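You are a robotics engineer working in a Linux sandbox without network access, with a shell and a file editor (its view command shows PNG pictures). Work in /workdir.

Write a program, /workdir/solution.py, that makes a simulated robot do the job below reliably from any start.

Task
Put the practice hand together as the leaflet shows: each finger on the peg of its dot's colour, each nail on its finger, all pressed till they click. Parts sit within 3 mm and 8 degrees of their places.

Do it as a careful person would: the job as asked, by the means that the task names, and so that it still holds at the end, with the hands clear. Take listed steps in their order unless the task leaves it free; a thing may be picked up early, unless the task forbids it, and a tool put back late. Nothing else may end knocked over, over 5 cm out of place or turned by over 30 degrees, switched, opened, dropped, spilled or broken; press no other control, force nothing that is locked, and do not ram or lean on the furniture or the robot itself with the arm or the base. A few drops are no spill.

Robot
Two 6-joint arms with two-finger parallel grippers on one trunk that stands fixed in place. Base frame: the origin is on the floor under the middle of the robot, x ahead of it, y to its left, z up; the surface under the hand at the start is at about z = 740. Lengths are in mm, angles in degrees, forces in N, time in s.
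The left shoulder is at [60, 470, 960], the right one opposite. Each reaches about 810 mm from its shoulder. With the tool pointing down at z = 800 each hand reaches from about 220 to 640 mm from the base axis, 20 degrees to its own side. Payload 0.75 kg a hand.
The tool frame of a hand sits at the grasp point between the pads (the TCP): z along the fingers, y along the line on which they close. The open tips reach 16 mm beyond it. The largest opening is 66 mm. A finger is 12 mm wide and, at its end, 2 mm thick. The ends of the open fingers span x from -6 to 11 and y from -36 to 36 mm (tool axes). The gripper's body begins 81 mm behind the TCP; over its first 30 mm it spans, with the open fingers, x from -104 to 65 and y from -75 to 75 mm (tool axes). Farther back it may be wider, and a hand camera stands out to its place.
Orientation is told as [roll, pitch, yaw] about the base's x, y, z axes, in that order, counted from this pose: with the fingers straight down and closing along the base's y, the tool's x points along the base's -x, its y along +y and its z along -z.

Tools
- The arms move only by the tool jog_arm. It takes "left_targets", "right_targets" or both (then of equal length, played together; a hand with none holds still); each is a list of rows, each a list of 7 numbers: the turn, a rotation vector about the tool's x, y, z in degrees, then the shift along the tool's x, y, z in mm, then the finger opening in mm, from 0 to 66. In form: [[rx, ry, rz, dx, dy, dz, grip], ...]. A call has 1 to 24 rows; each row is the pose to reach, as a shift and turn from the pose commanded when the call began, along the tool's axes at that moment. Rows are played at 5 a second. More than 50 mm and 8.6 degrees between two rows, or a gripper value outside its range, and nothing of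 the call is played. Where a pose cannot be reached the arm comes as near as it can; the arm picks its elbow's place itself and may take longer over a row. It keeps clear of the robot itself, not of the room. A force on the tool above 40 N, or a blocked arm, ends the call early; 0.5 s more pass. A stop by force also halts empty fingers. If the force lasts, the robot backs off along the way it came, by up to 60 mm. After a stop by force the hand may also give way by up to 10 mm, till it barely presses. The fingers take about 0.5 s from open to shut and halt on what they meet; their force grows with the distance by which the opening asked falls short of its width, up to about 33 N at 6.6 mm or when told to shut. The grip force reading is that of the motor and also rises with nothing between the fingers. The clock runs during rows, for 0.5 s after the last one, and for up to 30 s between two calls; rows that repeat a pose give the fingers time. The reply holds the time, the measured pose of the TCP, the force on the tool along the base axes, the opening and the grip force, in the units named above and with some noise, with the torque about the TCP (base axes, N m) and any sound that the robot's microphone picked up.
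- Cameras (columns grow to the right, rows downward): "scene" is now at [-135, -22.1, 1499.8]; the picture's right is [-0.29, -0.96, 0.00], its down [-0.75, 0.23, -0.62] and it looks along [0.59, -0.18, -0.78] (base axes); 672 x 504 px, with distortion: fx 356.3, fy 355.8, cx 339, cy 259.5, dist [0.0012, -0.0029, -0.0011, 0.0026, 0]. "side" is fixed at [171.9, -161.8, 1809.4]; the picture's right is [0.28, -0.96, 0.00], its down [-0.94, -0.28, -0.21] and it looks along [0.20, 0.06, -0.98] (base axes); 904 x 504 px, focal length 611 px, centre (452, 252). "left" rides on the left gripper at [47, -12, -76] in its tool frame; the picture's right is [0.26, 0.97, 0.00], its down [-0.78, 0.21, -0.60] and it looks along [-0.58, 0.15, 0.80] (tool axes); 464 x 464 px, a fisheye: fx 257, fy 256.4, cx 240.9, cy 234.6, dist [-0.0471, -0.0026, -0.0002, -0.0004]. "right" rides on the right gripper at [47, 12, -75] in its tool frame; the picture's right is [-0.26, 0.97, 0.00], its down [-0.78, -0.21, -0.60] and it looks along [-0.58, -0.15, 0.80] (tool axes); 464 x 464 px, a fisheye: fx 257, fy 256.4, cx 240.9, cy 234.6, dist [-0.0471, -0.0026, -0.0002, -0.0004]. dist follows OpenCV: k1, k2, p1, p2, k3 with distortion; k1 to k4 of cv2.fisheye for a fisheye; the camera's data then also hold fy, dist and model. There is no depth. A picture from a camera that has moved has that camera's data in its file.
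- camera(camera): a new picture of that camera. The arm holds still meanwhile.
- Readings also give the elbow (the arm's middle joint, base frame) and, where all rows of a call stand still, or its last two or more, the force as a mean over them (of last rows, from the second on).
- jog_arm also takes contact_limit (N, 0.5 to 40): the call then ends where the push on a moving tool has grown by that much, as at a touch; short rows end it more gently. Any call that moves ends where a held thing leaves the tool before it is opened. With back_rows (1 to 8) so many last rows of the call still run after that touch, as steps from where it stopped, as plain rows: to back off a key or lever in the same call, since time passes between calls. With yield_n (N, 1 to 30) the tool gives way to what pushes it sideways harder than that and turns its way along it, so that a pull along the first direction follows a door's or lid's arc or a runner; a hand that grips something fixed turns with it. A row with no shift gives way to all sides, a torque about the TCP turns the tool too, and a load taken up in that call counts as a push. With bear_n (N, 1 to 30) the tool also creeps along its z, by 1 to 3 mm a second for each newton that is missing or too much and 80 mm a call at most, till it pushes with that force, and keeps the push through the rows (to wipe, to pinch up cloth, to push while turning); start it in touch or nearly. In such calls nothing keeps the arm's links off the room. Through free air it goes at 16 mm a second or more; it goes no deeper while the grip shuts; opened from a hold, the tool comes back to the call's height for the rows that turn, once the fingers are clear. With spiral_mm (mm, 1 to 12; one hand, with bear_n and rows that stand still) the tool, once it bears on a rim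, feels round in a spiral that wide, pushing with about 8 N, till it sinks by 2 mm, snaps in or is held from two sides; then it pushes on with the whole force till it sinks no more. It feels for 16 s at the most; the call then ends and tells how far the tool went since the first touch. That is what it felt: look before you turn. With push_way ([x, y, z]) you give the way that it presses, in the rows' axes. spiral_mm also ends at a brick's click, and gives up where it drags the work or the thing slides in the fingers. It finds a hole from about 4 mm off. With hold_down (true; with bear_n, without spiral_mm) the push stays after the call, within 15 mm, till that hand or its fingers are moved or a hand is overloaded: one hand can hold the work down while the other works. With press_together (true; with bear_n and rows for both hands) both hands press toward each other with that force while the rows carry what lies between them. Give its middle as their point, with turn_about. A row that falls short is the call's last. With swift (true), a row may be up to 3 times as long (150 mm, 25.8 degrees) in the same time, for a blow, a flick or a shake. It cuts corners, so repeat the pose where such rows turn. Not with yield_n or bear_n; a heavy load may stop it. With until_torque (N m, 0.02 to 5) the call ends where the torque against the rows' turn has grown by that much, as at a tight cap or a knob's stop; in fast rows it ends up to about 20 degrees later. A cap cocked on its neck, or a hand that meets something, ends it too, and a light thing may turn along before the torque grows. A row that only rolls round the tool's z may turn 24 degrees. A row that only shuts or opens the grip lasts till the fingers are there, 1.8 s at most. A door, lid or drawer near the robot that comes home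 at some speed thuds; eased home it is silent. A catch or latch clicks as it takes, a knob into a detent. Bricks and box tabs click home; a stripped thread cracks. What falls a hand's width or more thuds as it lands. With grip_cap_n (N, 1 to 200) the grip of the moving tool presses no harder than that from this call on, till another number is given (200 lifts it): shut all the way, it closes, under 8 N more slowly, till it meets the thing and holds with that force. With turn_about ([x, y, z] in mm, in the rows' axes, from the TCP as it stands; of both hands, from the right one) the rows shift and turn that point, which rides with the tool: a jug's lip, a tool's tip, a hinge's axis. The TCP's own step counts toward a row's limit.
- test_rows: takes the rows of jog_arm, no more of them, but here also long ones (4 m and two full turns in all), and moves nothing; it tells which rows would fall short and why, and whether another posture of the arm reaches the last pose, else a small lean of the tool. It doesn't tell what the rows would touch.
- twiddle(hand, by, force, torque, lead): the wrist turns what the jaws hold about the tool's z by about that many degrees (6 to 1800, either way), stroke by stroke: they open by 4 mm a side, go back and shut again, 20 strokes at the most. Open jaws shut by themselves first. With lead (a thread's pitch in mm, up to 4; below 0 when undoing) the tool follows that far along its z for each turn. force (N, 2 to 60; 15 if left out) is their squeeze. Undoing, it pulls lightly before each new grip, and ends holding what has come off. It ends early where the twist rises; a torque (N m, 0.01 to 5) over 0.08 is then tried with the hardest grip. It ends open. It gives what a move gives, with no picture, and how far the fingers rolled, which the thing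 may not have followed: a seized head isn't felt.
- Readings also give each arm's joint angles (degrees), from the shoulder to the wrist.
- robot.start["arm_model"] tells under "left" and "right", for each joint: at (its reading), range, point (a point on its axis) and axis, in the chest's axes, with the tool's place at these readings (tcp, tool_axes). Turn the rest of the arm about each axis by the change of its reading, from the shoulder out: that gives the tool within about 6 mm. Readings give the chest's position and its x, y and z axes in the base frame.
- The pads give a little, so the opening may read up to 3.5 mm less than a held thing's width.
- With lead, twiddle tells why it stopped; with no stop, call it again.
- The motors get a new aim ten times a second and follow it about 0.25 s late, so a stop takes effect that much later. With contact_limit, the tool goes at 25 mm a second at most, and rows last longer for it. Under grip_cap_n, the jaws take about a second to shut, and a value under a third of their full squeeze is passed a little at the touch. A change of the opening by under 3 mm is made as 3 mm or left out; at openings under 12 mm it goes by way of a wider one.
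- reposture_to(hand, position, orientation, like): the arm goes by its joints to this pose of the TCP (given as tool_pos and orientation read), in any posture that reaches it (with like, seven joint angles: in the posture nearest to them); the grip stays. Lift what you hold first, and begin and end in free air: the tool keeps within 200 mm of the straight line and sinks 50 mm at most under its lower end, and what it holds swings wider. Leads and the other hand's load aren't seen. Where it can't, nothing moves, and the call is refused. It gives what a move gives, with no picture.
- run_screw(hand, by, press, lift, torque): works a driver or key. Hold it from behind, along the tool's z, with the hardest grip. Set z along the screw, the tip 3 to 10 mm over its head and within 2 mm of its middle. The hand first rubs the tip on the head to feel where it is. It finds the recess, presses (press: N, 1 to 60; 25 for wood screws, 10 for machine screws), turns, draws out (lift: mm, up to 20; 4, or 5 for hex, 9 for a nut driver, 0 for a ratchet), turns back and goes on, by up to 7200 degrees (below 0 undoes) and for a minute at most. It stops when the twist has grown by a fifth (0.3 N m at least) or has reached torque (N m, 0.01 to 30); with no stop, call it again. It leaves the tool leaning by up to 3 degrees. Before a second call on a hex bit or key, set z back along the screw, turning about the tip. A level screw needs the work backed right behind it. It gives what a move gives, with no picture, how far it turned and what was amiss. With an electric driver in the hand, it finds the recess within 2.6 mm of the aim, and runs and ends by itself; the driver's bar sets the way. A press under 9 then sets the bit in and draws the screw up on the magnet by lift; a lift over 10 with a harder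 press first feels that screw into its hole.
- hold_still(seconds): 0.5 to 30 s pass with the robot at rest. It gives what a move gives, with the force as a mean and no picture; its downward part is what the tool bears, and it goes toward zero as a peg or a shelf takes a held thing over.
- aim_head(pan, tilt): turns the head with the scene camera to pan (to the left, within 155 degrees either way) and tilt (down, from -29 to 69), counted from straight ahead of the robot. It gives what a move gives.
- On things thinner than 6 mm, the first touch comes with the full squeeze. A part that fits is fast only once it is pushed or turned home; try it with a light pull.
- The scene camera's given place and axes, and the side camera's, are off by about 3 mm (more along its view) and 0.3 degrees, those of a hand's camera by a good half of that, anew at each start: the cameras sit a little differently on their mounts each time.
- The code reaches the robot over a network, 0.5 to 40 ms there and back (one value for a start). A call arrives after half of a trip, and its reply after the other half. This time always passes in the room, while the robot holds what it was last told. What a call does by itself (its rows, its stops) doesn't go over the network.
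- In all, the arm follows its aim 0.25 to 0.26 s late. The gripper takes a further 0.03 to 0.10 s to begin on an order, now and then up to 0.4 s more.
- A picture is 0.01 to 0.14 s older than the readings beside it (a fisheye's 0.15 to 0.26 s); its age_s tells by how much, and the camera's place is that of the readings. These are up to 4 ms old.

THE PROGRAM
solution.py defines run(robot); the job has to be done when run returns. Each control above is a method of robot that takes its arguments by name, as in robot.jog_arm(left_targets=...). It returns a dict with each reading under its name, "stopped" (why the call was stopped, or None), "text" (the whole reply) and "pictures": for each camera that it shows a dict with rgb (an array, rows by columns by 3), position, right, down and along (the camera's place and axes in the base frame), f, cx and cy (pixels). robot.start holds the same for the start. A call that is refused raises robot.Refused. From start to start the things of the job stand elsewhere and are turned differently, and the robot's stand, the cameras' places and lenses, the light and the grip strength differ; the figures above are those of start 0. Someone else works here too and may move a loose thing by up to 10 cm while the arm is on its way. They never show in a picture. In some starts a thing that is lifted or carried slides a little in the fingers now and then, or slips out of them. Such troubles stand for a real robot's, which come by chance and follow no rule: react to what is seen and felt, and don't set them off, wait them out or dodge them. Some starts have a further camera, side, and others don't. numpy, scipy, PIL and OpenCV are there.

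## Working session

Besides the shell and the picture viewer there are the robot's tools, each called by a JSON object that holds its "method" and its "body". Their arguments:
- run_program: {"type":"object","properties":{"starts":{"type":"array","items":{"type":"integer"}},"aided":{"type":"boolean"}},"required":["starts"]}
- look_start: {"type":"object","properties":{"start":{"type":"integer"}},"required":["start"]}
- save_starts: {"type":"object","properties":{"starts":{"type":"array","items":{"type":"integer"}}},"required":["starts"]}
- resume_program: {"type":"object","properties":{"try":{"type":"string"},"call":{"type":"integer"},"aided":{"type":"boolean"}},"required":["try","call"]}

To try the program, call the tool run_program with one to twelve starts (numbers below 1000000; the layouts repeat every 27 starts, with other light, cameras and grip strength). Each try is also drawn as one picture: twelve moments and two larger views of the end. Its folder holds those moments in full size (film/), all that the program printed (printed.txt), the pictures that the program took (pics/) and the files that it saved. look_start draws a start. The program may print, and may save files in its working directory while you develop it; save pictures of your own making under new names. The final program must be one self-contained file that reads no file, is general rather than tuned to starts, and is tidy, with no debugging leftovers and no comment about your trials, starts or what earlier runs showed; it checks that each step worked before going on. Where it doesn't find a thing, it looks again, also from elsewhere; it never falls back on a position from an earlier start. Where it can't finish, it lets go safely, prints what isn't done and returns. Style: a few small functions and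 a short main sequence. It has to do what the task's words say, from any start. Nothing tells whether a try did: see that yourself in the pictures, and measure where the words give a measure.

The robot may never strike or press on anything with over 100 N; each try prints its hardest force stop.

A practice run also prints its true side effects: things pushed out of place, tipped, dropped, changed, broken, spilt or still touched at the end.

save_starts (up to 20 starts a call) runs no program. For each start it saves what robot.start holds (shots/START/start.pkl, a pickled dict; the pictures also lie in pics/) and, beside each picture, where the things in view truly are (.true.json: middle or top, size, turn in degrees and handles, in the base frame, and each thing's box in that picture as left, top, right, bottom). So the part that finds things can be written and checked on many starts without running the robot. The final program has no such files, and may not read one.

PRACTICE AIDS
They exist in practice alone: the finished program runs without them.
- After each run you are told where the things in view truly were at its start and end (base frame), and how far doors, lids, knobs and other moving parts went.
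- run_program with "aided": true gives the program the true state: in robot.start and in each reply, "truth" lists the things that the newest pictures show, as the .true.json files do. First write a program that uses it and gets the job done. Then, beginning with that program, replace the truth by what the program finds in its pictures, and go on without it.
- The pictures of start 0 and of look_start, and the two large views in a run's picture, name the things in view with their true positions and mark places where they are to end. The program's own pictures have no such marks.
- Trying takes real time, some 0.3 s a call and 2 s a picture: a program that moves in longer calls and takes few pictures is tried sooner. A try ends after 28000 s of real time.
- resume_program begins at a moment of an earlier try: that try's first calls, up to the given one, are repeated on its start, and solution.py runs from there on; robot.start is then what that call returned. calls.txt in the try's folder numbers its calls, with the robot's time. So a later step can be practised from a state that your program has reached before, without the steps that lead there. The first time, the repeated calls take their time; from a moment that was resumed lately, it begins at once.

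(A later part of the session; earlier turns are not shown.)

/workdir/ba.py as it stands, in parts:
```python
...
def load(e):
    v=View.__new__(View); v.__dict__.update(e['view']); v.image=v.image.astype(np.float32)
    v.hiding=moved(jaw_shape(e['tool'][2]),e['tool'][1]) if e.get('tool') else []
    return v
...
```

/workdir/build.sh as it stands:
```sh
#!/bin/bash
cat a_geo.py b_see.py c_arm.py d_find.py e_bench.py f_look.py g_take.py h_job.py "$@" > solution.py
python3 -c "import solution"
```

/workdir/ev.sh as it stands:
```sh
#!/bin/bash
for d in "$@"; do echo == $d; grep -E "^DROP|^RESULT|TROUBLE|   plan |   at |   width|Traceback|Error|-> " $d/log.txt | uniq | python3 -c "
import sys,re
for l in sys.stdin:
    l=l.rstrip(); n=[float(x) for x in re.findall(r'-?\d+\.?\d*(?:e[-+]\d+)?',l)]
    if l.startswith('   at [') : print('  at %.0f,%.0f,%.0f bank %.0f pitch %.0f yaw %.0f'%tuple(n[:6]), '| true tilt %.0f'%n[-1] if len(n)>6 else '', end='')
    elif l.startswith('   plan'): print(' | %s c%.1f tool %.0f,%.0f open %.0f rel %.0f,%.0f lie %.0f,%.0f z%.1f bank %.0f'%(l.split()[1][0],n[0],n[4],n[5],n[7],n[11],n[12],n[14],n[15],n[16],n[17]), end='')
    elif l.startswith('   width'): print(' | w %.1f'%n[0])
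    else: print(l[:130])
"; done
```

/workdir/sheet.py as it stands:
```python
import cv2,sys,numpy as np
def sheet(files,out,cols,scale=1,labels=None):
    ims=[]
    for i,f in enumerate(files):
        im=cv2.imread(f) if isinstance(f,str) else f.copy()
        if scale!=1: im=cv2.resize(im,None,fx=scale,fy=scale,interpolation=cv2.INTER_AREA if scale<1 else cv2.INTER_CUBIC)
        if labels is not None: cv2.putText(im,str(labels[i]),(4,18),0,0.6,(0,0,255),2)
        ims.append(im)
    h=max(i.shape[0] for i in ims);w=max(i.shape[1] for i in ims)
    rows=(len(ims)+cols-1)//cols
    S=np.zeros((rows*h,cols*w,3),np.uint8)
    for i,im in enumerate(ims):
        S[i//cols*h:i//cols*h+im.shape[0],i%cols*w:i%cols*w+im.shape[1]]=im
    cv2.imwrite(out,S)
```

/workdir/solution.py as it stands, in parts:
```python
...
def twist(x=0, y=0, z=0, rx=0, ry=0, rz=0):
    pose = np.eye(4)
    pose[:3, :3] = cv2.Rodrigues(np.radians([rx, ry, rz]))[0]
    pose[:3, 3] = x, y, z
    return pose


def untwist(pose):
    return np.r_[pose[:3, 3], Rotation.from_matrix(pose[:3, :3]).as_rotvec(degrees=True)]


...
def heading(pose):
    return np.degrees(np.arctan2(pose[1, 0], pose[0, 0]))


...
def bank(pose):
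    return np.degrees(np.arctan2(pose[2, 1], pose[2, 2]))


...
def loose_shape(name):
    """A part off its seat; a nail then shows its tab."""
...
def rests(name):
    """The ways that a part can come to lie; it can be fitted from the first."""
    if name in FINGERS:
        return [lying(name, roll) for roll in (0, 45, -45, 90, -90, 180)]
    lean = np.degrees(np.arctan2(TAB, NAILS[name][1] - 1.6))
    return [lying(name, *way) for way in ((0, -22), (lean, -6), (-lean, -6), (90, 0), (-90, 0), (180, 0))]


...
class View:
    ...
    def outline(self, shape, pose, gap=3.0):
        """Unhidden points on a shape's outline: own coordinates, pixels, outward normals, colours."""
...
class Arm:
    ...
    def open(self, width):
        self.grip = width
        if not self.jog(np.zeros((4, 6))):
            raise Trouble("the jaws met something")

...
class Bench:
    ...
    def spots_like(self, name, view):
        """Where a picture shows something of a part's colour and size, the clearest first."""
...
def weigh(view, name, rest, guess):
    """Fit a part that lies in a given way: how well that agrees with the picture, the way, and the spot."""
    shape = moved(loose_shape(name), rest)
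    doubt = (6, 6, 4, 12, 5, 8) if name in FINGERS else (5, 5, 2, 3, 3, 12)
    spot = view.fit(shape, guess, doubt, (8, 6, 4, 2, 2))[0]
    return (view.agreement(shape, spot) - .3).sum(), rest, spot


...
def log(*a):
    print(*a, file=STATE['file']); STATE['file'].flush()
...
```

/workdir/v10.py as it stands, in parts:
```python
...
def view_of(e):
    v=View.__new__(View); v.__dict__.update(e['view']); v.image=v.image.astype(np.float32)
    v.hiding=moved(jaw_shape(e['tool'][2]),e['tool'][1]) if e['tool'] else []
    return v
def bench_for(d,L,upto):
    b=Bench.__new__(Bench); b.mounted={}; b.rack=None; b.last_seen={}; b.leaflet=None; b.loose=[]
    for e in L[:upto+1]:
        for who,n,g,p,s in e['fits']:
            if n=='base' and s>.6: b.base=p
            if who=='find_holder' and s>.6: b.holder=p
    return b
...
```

```bash
cd /workdir && sed -i 's/grep -E "^DROP|^RESULT|TROUBLE|   plan |   at |   width|Traceback|Error|-> " $d\/log.txt/grep -E "^DROP|^RESULT|TROUBLE|   plan |   at |   width|Traceback|Error|-> |force" $d\/log.txt/' ev.sh; ./ev.sh runs/041_* | cut -c1-170
```

```text
== runs/041_start1001
  at 615,127,741 bank 0 pitch 0 yaw -154 | true tilt 0 | l c2.6 tool 0,-41 open 34 rel 0,-41 lie 336,27 z740.0 bank 0 | w 20.5
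  at 332,23,740 bank 0 pitch 0 yaw 62 | true tilt 0 | w 20.1
RESULT thumb attempt 0 share 0.92 [-0.77  0.21 -0.59 -0.31  1.01  0.04] True
DROP thumb [ 280. -480.  740.]
TROUBLE the base is not where it was call 78
  at 287,-547,750 bank 90 pitch 5 yaw -19 | true tilt 90 | r c2.6 tool 16,15 open 30 rel -40,6 lie 292,-575 z749.3 bank 35 | w 16.0
  at 292,-571,741 bank 0 pitch 0 yaw -6 | true tilt 0 | w 20.1
RESULT thumb attempt 0 share 0.93 [ 0.1   0.2   0.15  0.18  0.79 -0.01] True
DROP thumb [ 400. -560.  740.]
TROUBLE the base is not where it was call 121
  at 394,-555,750 bank 90 pitch 0 yaw 28 | true tilt 90 | r c2.0 tool -16,0 open 30 rel 39,0 lie 412,-575 z749.3 bank 35 | w 16.0
TROUBLE the base is not where it was call 145
  at 417,-574,750 bank 90 pitch 0 yaw -1 | true tilt 90 | r c2.0 tool 16,0 open 30 rel -39,0 lie 412,-575 z749.3 bank 35 | w 16.0
TROUBLE the base is not where it was call 166
  at 416,-563,750 bank 90 pitch 0 yaw -0 | true tilt 90 | r c2.0 tool 16,0 open 30 rel -39,0 lie 412,-575 z749.3 bank 35 | w 16.0
  at 410,-568,742 bank 0 pitch 0 yaw -1 | true tilt 0 | w 20.1
RESULT thumb attempt 0 share 0.96 [ 0.28  0.14  0.48 -0.11  0.81  0.06] True
DROP thumb [ 300. -600.  740.]
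  at 306,-618,752 bank 90 pitch -3 yaw -9 | true tilt 90 | r c2.0 tool 16,-0 open 30 rel -39,2 lie 310,-651 z749.1 bank 35 | w 16.0
TROUBLE the base is not where it was call 233
  at 309,-645,750 bank 90 pitch 0 yaw -31 | true tilt 90 | r c2.0 tool 16,-0 open 30 rel -39,0 lie 310,-651 z749.3 bank 35 | w 16.0
TROUBLE the base is not where it was call 253
  at 314,-644,751 bank 87 pitch -4 yaw -32 | true tilt 90 | r c2.1 tool 16,0 open 30 rel -36,3 lie 310,-651 z747.8 bank 35 | w 16.0
TROUBLE the base is not where it was call 276
  at 314,-641,750 bank 90 pitch 0 yaw -32 | true tilt 90 | r c2.0 tool 16,0 open 30 rel -39,-0 lie 310,-651 z749.3 bank 35       286 ['open', 'take_hold'] [282.1, -633.3,
TROUBLE the jaws met something call 286
  at 296,-599,741 bank 0 pitch 0 yaw -16 | true tilt 0 | w 20.1
RESULT thumb attempt 1 share 0.96 [ 0.79  0.14  0.38 -0.03  0.88  0.04] True
== runs/041_start1003
  at 255,-139,740 bank 0 pitch 0 yaw -67 | true tilt 0 | r c2.3 tool -8,15 open 30 rel -8,15 lie 298,-62 z740.0 bank 0 | w 17.2
  at 299,-63,740 bank 0 pitch 0 yaw -26 | true tilt 0 | w 17.2
RESULT middle attempt 0 share 0.98 [ 0.7   0.16 -0.07  1.19 -0.39 -0.17] True
DROP middle [ 380. -360.  740.]
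  at 359,-411,742 bank 0 pitch 0 yaw -62 | true tilt 12TROUBLE it is not where it was call 60
  at 361,-412,740 bank 0 pitch 0 yaw -62 | true tilt 12TROUBLE it is not where it was call 72
  at 360,-411,741 bank 0 pitch 0 yaw -64 | true tilt 12TROUBLE it is not where it was call 84
RESULT middle FAILED
== runs/041_start1005
  at 509,-17,740 bank 0 pitch 0 yaw 98 | true tilt 0 | r c1.2 tool 0,-30 open 30 rel -0,-30 lie 521,-140 z740.0 bank 0TROUBLE it is not where it was call 24
  at 584,13,740 bank 0 pitch 0 yaw 92 | true tilt 0 | r c4.1 tool -16,-41 open 30 rel -16,-41 lie 441,-40 z740.5 bank 0 | w 15.6
  at 442,-46,740 bank 0 pitch 0 yaw -9 | true tilt 0 | w 16.8
RESULT ring attempt 1 share 0.99 [ 0.61  0.04 -0.51  0.64 -0.74  0.4 ] True
DROP ring [ 280. -560.  740.]
  at 219,-579,749 bank 90 pitch 0 yaw -140 | true tilt 90 | r c4.2 tool -16,30 open 30 rel 43,17 lie 285,-601 z748.6 bank 35 | w 13.4
  at 300,-599,750 bank 96 pitch 1 yaw -73 | true tilt 90 | r c6.2 tool 16,30 open 25 rel -49,14 lie 301,-555 z748.5 bank 35 | w 15.8
       125 ['open', 'put_down'] [284.6, -550.2, 767.2] F [0.1, 0.0, 1.2] w 22.3 ['stopped in row 1 (right hand): the force on the 
TROUBLE the jaws met something call 125
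TROUBLE the base is not where it was call 134
  at 298,-568,749 bank 90 pitch 0 yaw -9 | true tilt 90 | r c2.8 tool 16,0 open 30 rel -39,0 lie 301,-555 z748.4 bank 35 | w 15.5
TROUBLE it slipped out of the jaws call 147
  at 321,-580,759 bank 97 pitch -5 yaw -36 | true tilt 93 | r c5.0 tool 16,0 open 25 rel -46,2 lie 301,-555 z748.5 bank 35 | w 15.5
  at 302,-554,740 bank 0 pitch 0 yaw 0 | true tilt 0 | w 16.8
RESULT ring attempt 2 share 0.92 [ 1.   -0.04  0.63  0.55 -0.58  0.07] True
DROP ring [320.   0. 740.]
TROUBLE the base is not where it was call 207
  at 309,66,741 bank -52 pitch 2 yaw -36 | true tilt 90 | l c1.1 tool -8,0 open 30 rel 24,-1 lie 301,37 z744.3 bank -20TROUBLE it is not where it was call 221
TROUBLE the base is not where it was call 232
  at 318,74,744 bank 45 pitch 0 yaw -34 | true tilt 90 | r c1.2 tool 8,0 open 30 rel -17,-0 lie 283,-1 z743.3 bank 20TROUBLE it is not where it was call 235
TROUBLE the base is not where it was call 246
  at 306,67,742 bank -88 pitch 0 yaw -36 | true tilt 90 | l c4.5 tool 0,0 open 25 rel 53,-0 lie 284,-2 z747.7 bank -35 | w 15.5
  at 276,-5,740 bank 0 pitch 0 yaw 120 | true tilt 0 | w 16.8
RESULT ring attempt 2 share 0.94 [ 0.66  0.11  0.12  0.34 -0.84 -0.04] True
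DROP ring [ 280. -200.  740.]
  at 297,-233,761 bank -178 pitch -6 yaw 13 | true tilt 176 | r c2.0 tool 16,0 open 30 rel -40,4 lie 301,-233 z759.6 bank 126 | w 16.3
  at 299,-228,749 bank 90 pitch 0 yaw -0 | true tilt 90 | r c2.7 tool 16,0 open 30 rel -39,0 lie 301,-235 z748.4 bank 35 | w 15.6
  at 299,-233,749 bank 90 pitch 0 yaw -4 | true tilt 90 | r c3.0 tool 16,15 open 30 rel -40,8 lie 301,-235 z748.3 bank 35       350 ['move', 'move'] [276.4, -242.8, 761.8
TROUBLE the right arm met something call 350
  at 299,-234,749 bank 90 pitch 0 yaw -4 | true tilt 90 | r c3.0 tool 16,15 open 30 rel -40,8 lie 301,-235 z748.3 bank 35 | w 15.1
  at 298,-235,749 bank 90 pitch 0 yaw 3 | true tilt 90 | r c2.8 tool 16,0 open 30 rel -39,0 lie 301,-235 z748.4 bank 35 | w 15.5
  at 295,-235,749 bank 90 pitch 0 yaw 4 | true tilt 90 | r c2.8 tool 16,0 open 30 rel -39,0 lie 301,-235 z748.4 bank 35 | w 15.6
  at 297,-240,749 bank 90 pitch 0 yaw 4 | true tilt 90 | r c3.0 tool 16,0 open 30 rel -39,0 lie 301,-255 z748.4 bank 35 | w 15.6
  at 301,-255,749 bank 90 pitch 0 yaw -4 | true tilt 90 | r c3.3 tool 16,15 open 30 rel -40,8 lie 301,-255 z748.3 bank 35 | w 16.2
  at 297,-255,749 bank 90 pitch 0 yaw 7 | true tilt 90 | r c2.4 tool 16,0 open 30 rel -39,0 lie 301,-255 z748.4 bank 35 | w 15.5
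TROUBLE it does not come to lie well call 506
  at 299,-254,749 bank 90 pitch 0 yaw 6 | true tilt 90 | r c2.5 tool 16,0 open 30 rel -39,0 lie 301,-255 z748.4 bank 35 | w 16.3
  at 301,-256,740 bank 0 pitch 0 yaw 0 | true tilt 0 | w 16.8
RESULT ring attempt 2 share 0.98 [ 0.87  0.1   0.09  0.89 -0.63 -0.67] True
== runs/041_start1007
  at 279,-6,740 bank 0 pitch 0 yaw -168 | true tilt 0 | r c2.2 tool 0,-15 open 34 rel 0,-15 lie 380,-44 z740.0 bank 0 | w 15.6
  at 380,-47,740 bank 0 pitch 0 yaw -91 | true tilt 0 | w 17.3
RESULT middle attempt 0 share 0.99 [ 0.29  0.12  0.07  0.86 -0.99 -0.35] True
DROP middle [380. -20. 740.]
  at 400,38,751 bank 96 pitch -2 yaw 76 | true tilt 90 | r c3.4 tool 16,0 open 30 rel -45,1 lie 436,-93 z761.9 bank 35 | w 13.6
  at 432,-88,755 bank 0 pitch 0 yaw 37 | true tilt 0 | w 17.3
RESULT middle attempt 0 share 0.99 [ 0.11  0.11 -1.21  0.19 -0.34 -0.09] True
DROP middle [ 280. -520.  740.]
  at 228,-449,740 bank 0 pitch 0 yaw 45 | true tilt 0 | r c2.7 tool 0,30 open 34 rel -0,30 lie 318,-458 z740.0 bank 0 | w 17.3
  at 317,-457,739 bank 0 pitch 0 yaw 30 | true tilt 0 | w 17.3
RESULT middle attempt 0 share 0.96 [ 0.63  0.01  0.13  0.07 -0.75  0.48] True
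DROP middle [300. -40. 740.]
  at 247,-49,758 bank 180 pitch 0 yaw -176 | true tilt 176 | r c1.0 tool -8,0 open 30 rel 46,0 lie 285,-28 z761.4 bank 126 | w 15.9
TROUBLE the base is not where it was call 177
  at 278,-11,758 bank 173 pitch -2 yaw -149 | true tilt 176 | r c2.5 tool -16,0 open 30 rel 31,-1 lie 285,-28 z757.4 bank 126 | w 16.8
TROUBLE the base is not where it was call 196
  at 279,-12,758 bank 173 pitch -2 yaw -153 | true tilt 176 | r c0.0 tool 0,0 open 30 rel -47,1 lie 395,-92 z775.5 bank 126 | w 15.7
TROUBLE it slipped out of the jaws call 206
  at 338,-10,746 bank 94 pitch 6 yaw 83 | true tilt 90 | r c3.6 tool -16,0 open 30 rel 43,3 lie 324,-27 z748.1 bank 35TROUBLE it is not where it was call 218
  at 336,-12,747 bank 84 pitch 8 yaw 80 | true tilt 90 | r c2.1 tool 16,0 open 30 rel -33,-5 lie 358,-159 z762.5 bank 35 | w 15.4
  at 359,-161,763 bank 90 pitch 0 yaw 59 | true tilt 90 | r c2.4 tool 16,0 open 30 rel -39,0 lie 301,-358 z748.6 bank 35 | w 15.4
  at 299,-358,740 bank 0 pitch 0 yaw -30 | true tilt 0 | w 17.3
RESULT middle attempt 2 share 0.97 [ 0.35  0.1  -0.31  0.56 -0.32 -0.14] True
```

```bash
cd /workdir && grep -n "at None" -B12 -A12 runs/040_start1006/log.txt | grep -v " mv " | cut -c1-140; grep -v " mv " runs/041_start1003/log.txt | sed -n '/^DROP/,$p' | cut -c1-140 | head -30
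```

```text
444-locate red call 293 clock 600.3 real 504
446-  look_at [ 340. -700.] right
447-   [65] look other 0.50 n8 [0. 0. 0. 0. 0. 0.]
448-examine red call 296 clock 607.6 real 511
449-   fits [(8, 40), (6, 88), (4, 91), (1, 40)]
451-  look_at [ 345.41 -703.9 ] right
452-   [66] look other 0.50 n10 [0. 0. 0. 0. 0. 0.]
453-   [66] find_hand base 0.00 n0 [ 0.  0.  0. -0. -0.  0.]
454-   [66] find_hand base 0.00 n0 [-0.  0.  0.  0.  0.  0.]
455-TROUBLE the base is not where it was call 298
456:   at None [([346.0, -704.0, 749.0], -1.0, 90)]
458-  look_at [ 240. -256.] right
459-   [67] look other 0.50 n8 [0. 0. 0. 0. 0. 0.]
461-  look_at [ 340. -700.] right
462-   [68] look other 0.50 n8 [0. 0. 0. 0. 0. 0.]
464-  look_at [ 240. -256.] right
465-   [69] look other 0.50 n8 [0. 0. 0. 0. 0. 0.]
467-  look_at [ 340. -700.] right
468-   [70] look other 0.50 n8 [0. 0. 0. 0. 0. 0.]
DROP middle [ 380. -360.  740.]
   rectangle 250 0.22 [ 418. -204.  740.    0.    0.    0.]
   [15] survey base 1.00 n141 [-0.28 -3.04  0.01 -0.   -0.   -0.35]
   rectangle 52 0.36 [ 286.53 -462.11  740.      0.      0.     -6.  ]
fetch middle call 53 clock 100.2 real 99
locate middle call 53 clock 100.2 real 99
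  look_at [ 355.3  -344.92] right
   [16] look other 0.50 n8 [0. 0. 0. 0. 0. 0.]
   [16] read_dot middle 0.99 n92 [-0. -0.  0.  0.  0. -0.]
   at [ 359.2 -411.2  741.8    0.     0.   -61.9] [([335.0, -375.0, 757.0], -141.0, 12)]
pick_up middle right call 55 clock 105.3 real 103
   [17] pick_up other 0.70 n161 [-1.11  4.45  2.64  0.03  0.11  3.88]
   [18] pick_up other 0.51 n180 [-1.13 -0.25  0.87  0.    0.07 -0.86]
TROUBLE it is not where it was call 60
   rectangle 250 0.22 [ 418. -204.  740.    0.    0.    0.]
   [19] survey base 1.00 n141 [-0.26 -3.02  0.01 -0.   -0.   -0.35]
   rectangle 52 0.36 [ 286.53 -462.11  740.      0.      0.     -6.  ]
fetch middle call 65 clock 120.9 real 117
locate middle call 65 clock 120.9 real 117
  look_at [ 336. -384.] right
   [20] look other 0.50 n8 [0. 0. 0. 0. 0. 0.]
   [20] read_dot middle 0.99 n85 [ 0. -0.  0.  0.  0.  0.]
   at [ 360.6 -411.7  739.9    0.     0.   -61.9] [([335.0, -375.0, 757.0], -141.0, 12)]
pick_up middle right call 67 clock 126.2 real 122
   [21] pick_up other 0.69 n163 [-3.65  3.35  4.78  0.02  0.14  3.88]
   [22] pick_up other 0.51 n177 [ 0.14 -0.03  0.7   0.    0.09 -0.65]
TROUBLE it is not where it was call 72
   rectangle 250 0.22 [ 418. -204.  740.    0.    0.    0.]
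   [23] survey base 1.00 n141 [-0.27 -3.06  0.01 -0.   -0.   -0.35]
   rectangle 52 0.36 [ 286.53 -462.11  740.      0.      0.     -6.  ]
```

```bash
cd /workdir && python3 - <<'E'
import cv2,glob
from sheet import sheet
P=['040_start1006/ov_065*','040_start1006/ov_066*','040_start1006/ov_068*','040_start1006/ov_070*','041_start1003/ov_016*','041_start1003/ov_018*']
f=[glob.glob('runs/'+p)[0] for p in P]
sheet([cv2.imread(x)[230:830,160:760] for x in f],'view/a.png',3,1,[x[9:] for x in f])
E
```

```text
(no output)
```

View /workdir/view/a.png

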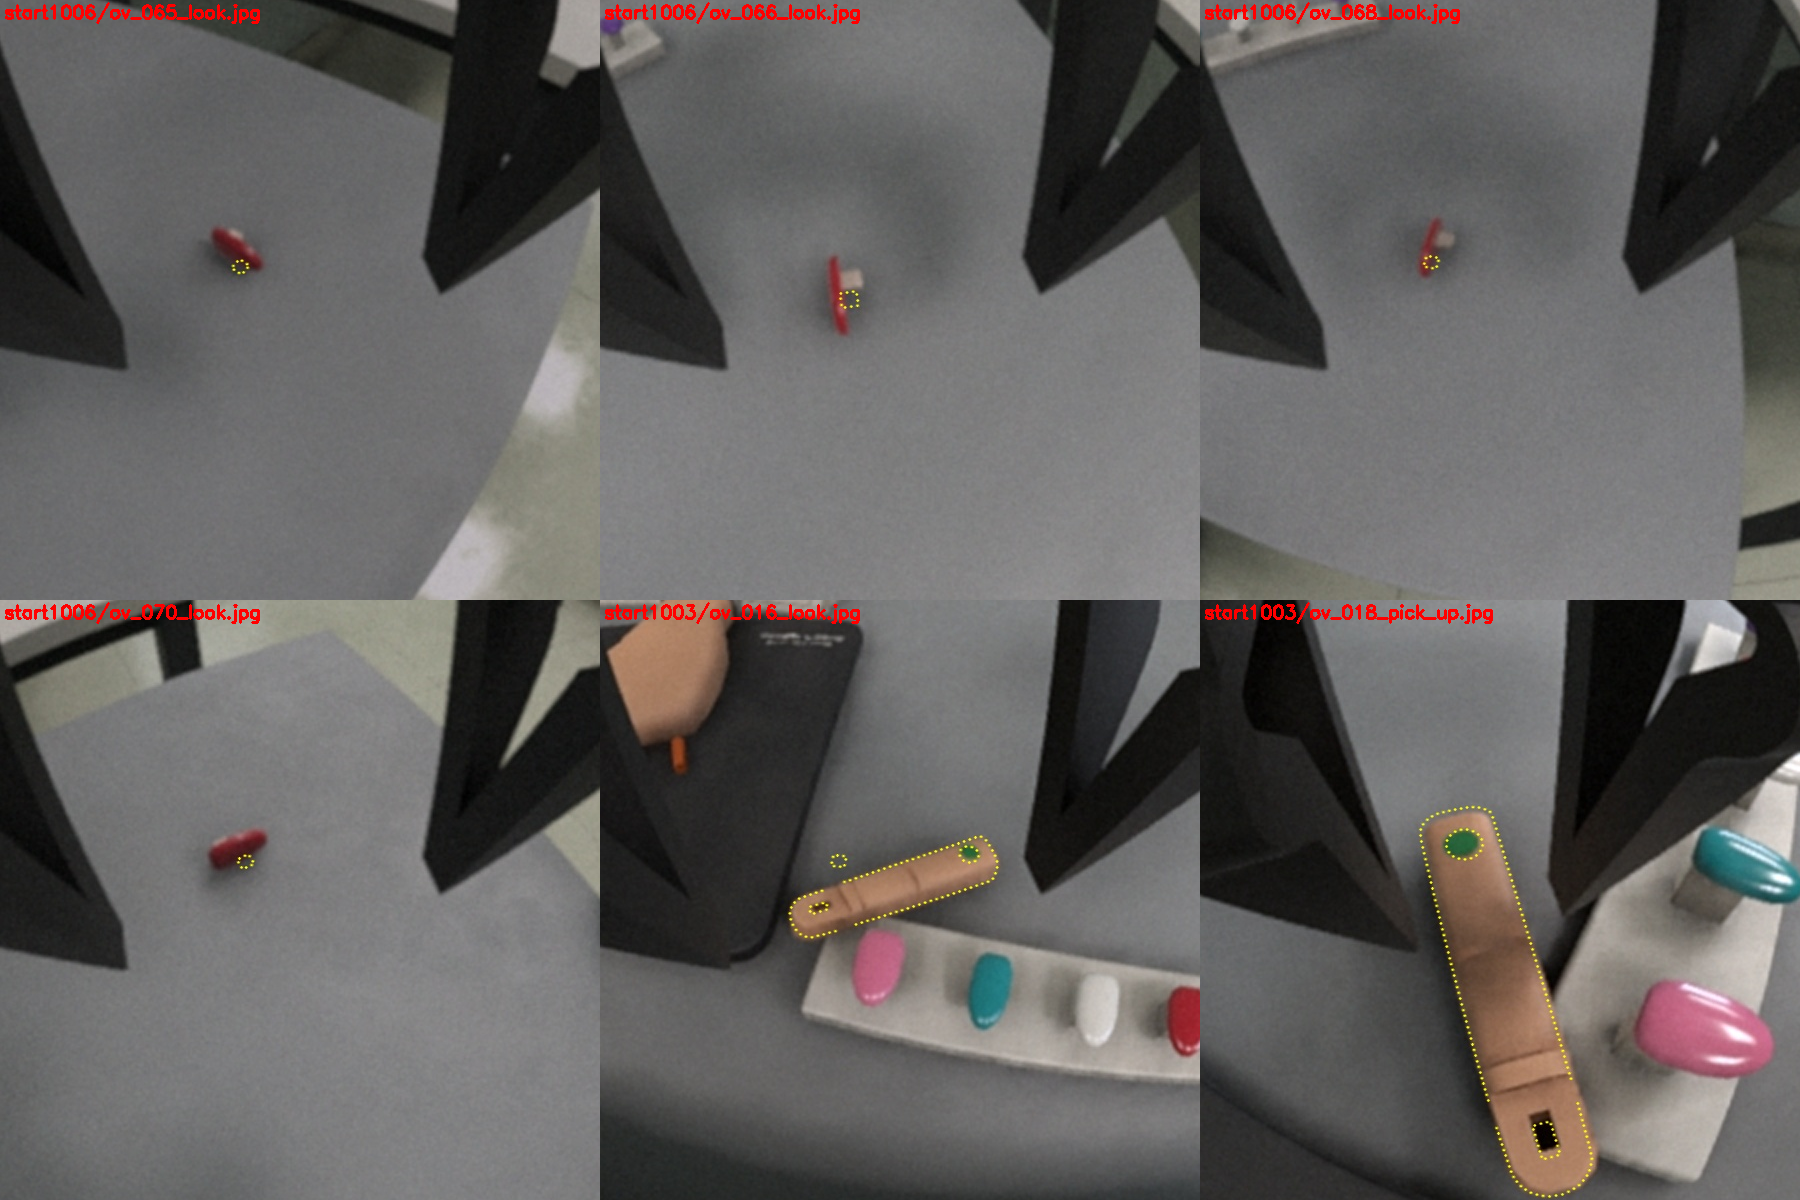

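```bash
cd /workdir && ./build.sh && cat > v11.py <<'E'
from v10 import view_of, bench_for
from solution import *
import pickle
from sheet import sheet
def crop(v,shape,pose,k=8,r=28):
    px=v.outline(shape,pose,1.5)[1]; c=px.mean(0).astype(int)
    im=cv2.resize(np.clip(v.image,0,255).astype(np.uint8)[c[1]-r:c[1]+r,c[0]-r:c[0]+r,::-1],None,fx=k,fy=k,interpolation=cv2.INTER_CUBIC)
    for u in px: cv2.circle(im,tuple(int(x) for x in (u-c+r+.5)*k-.5),1,(0,255,255),-1)
    return im
if __name__=='__main__':
  d='runs/040_start1006'; L=pickle.load(open(d+'/log.pkl','rb')); ims=[];lab=[]
  for i in (65,66,68,70):
    b=bench_for(d,L,i); b.last_seen={'red':0}; v=view_of(L[i]); sp=b.spots_like('red',v); s=min(sp,key=lambda s:norm(s[:2,3]-(346,-704)))
    fits=sorted((weigh(v,'red',r,s@twist(rz=t)) for r in rests('red') for t in (0,180)),key=first)[::-1]
    print(i,untwist(s).round(1),[(round(f[0]),round(bank(f[2]@f[1])),round(heading(f[2]))) for f in fits[:6]])
    for f in [f for f in fits if abs(abs(bank(f[1]))-90)<5][:2]+fits[:1]:
        ims.append(crop(v,loose_shape('red'),f[2]@f[1])); lab.append('%d %.0f %s'%(i,f[0],untwist(f[2])[:3].round()))
  sheet(ims,'view/a.png',3,1,lab)
E
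python3 v11.py
```

```text
65 [ 346. -710.  740.    0.    0.    0.] [(9, 40, -1), (7, 88, -3), (1, -90, 177), (0, 40, -171), (0, -39, -4), (-3, 0, 2)]Traceback (most recent call last):
  File "/workdir/v11.py", line 13, in <module>
    b=bench_for(d,L,i); b.last_seen={'red':0}; v=view_of(L[i]); sp=b.spots_like('red',v); s=min(sp,key=lambda s:norm(s[:2,3]-(346,-704)))
                                                                                            ~~~^^^^^^^^^^^^^^^^^^^^^^^^^^^^^^^^^^^^^^^^^^
ValueError: min() iterable argument is empty
```

View /workdir/view/a.png

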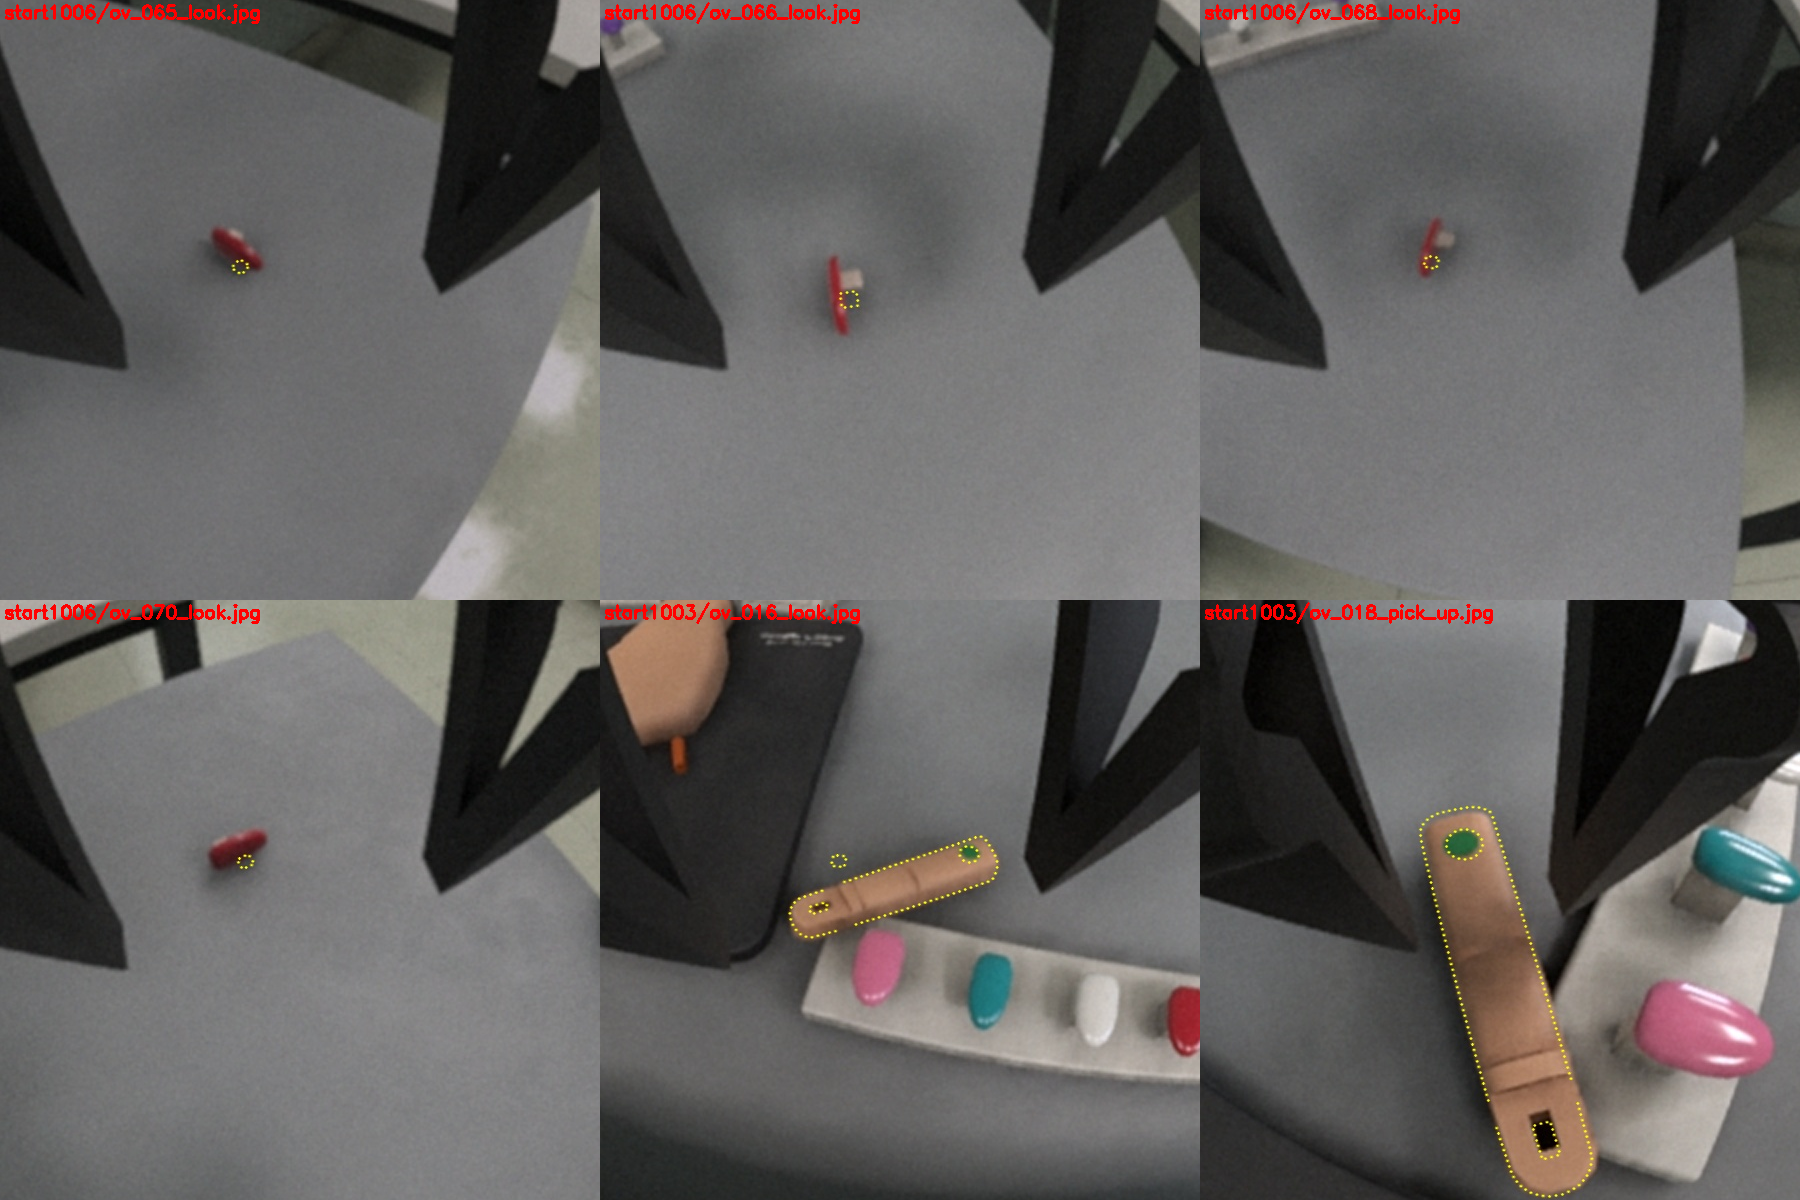

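```bash
cd /workdir && sed -i "s/s=min(sp,key=lambda s:norm(s\[:2,3\]-(346,-704)))/s=min(sp+[twist(346,-714,740)],key=lambda s:norm(s[:2,3]-(346,-704)))/" v11.py && python3 v11.py
```

```text
65 [ 346. -710.  740.    0.    0.    0.] [(9, 40, -1), (7, 88, -3), (1, -90, 177), (0, 40, -171), (0, -39, -4), (-3, 0, 2)]
66 [ 346. -714.  740.    0.    0.    0.] [(-10, 90, 2), (-13, -90, 176), (-16, -39, 180), (-17, 0, 180), (-17, 39, 180), (-19, -90, 0)]
68 [ 346. -714.  740.    0.    0.    0.] [(-8, 90, 1), (-8, -90, 177), (-12, 39, 180), (-13, -39, 0), (-13, 0, 180), (-13, -39, 180)]
70 [ 340. -712.  740.    0.    0.    0.] [(8, 88, 0), (4, -39, 173), (3, 0, -179), (2, 39, 2), (-1, 40, -177), (-3, 180, -167)]
```

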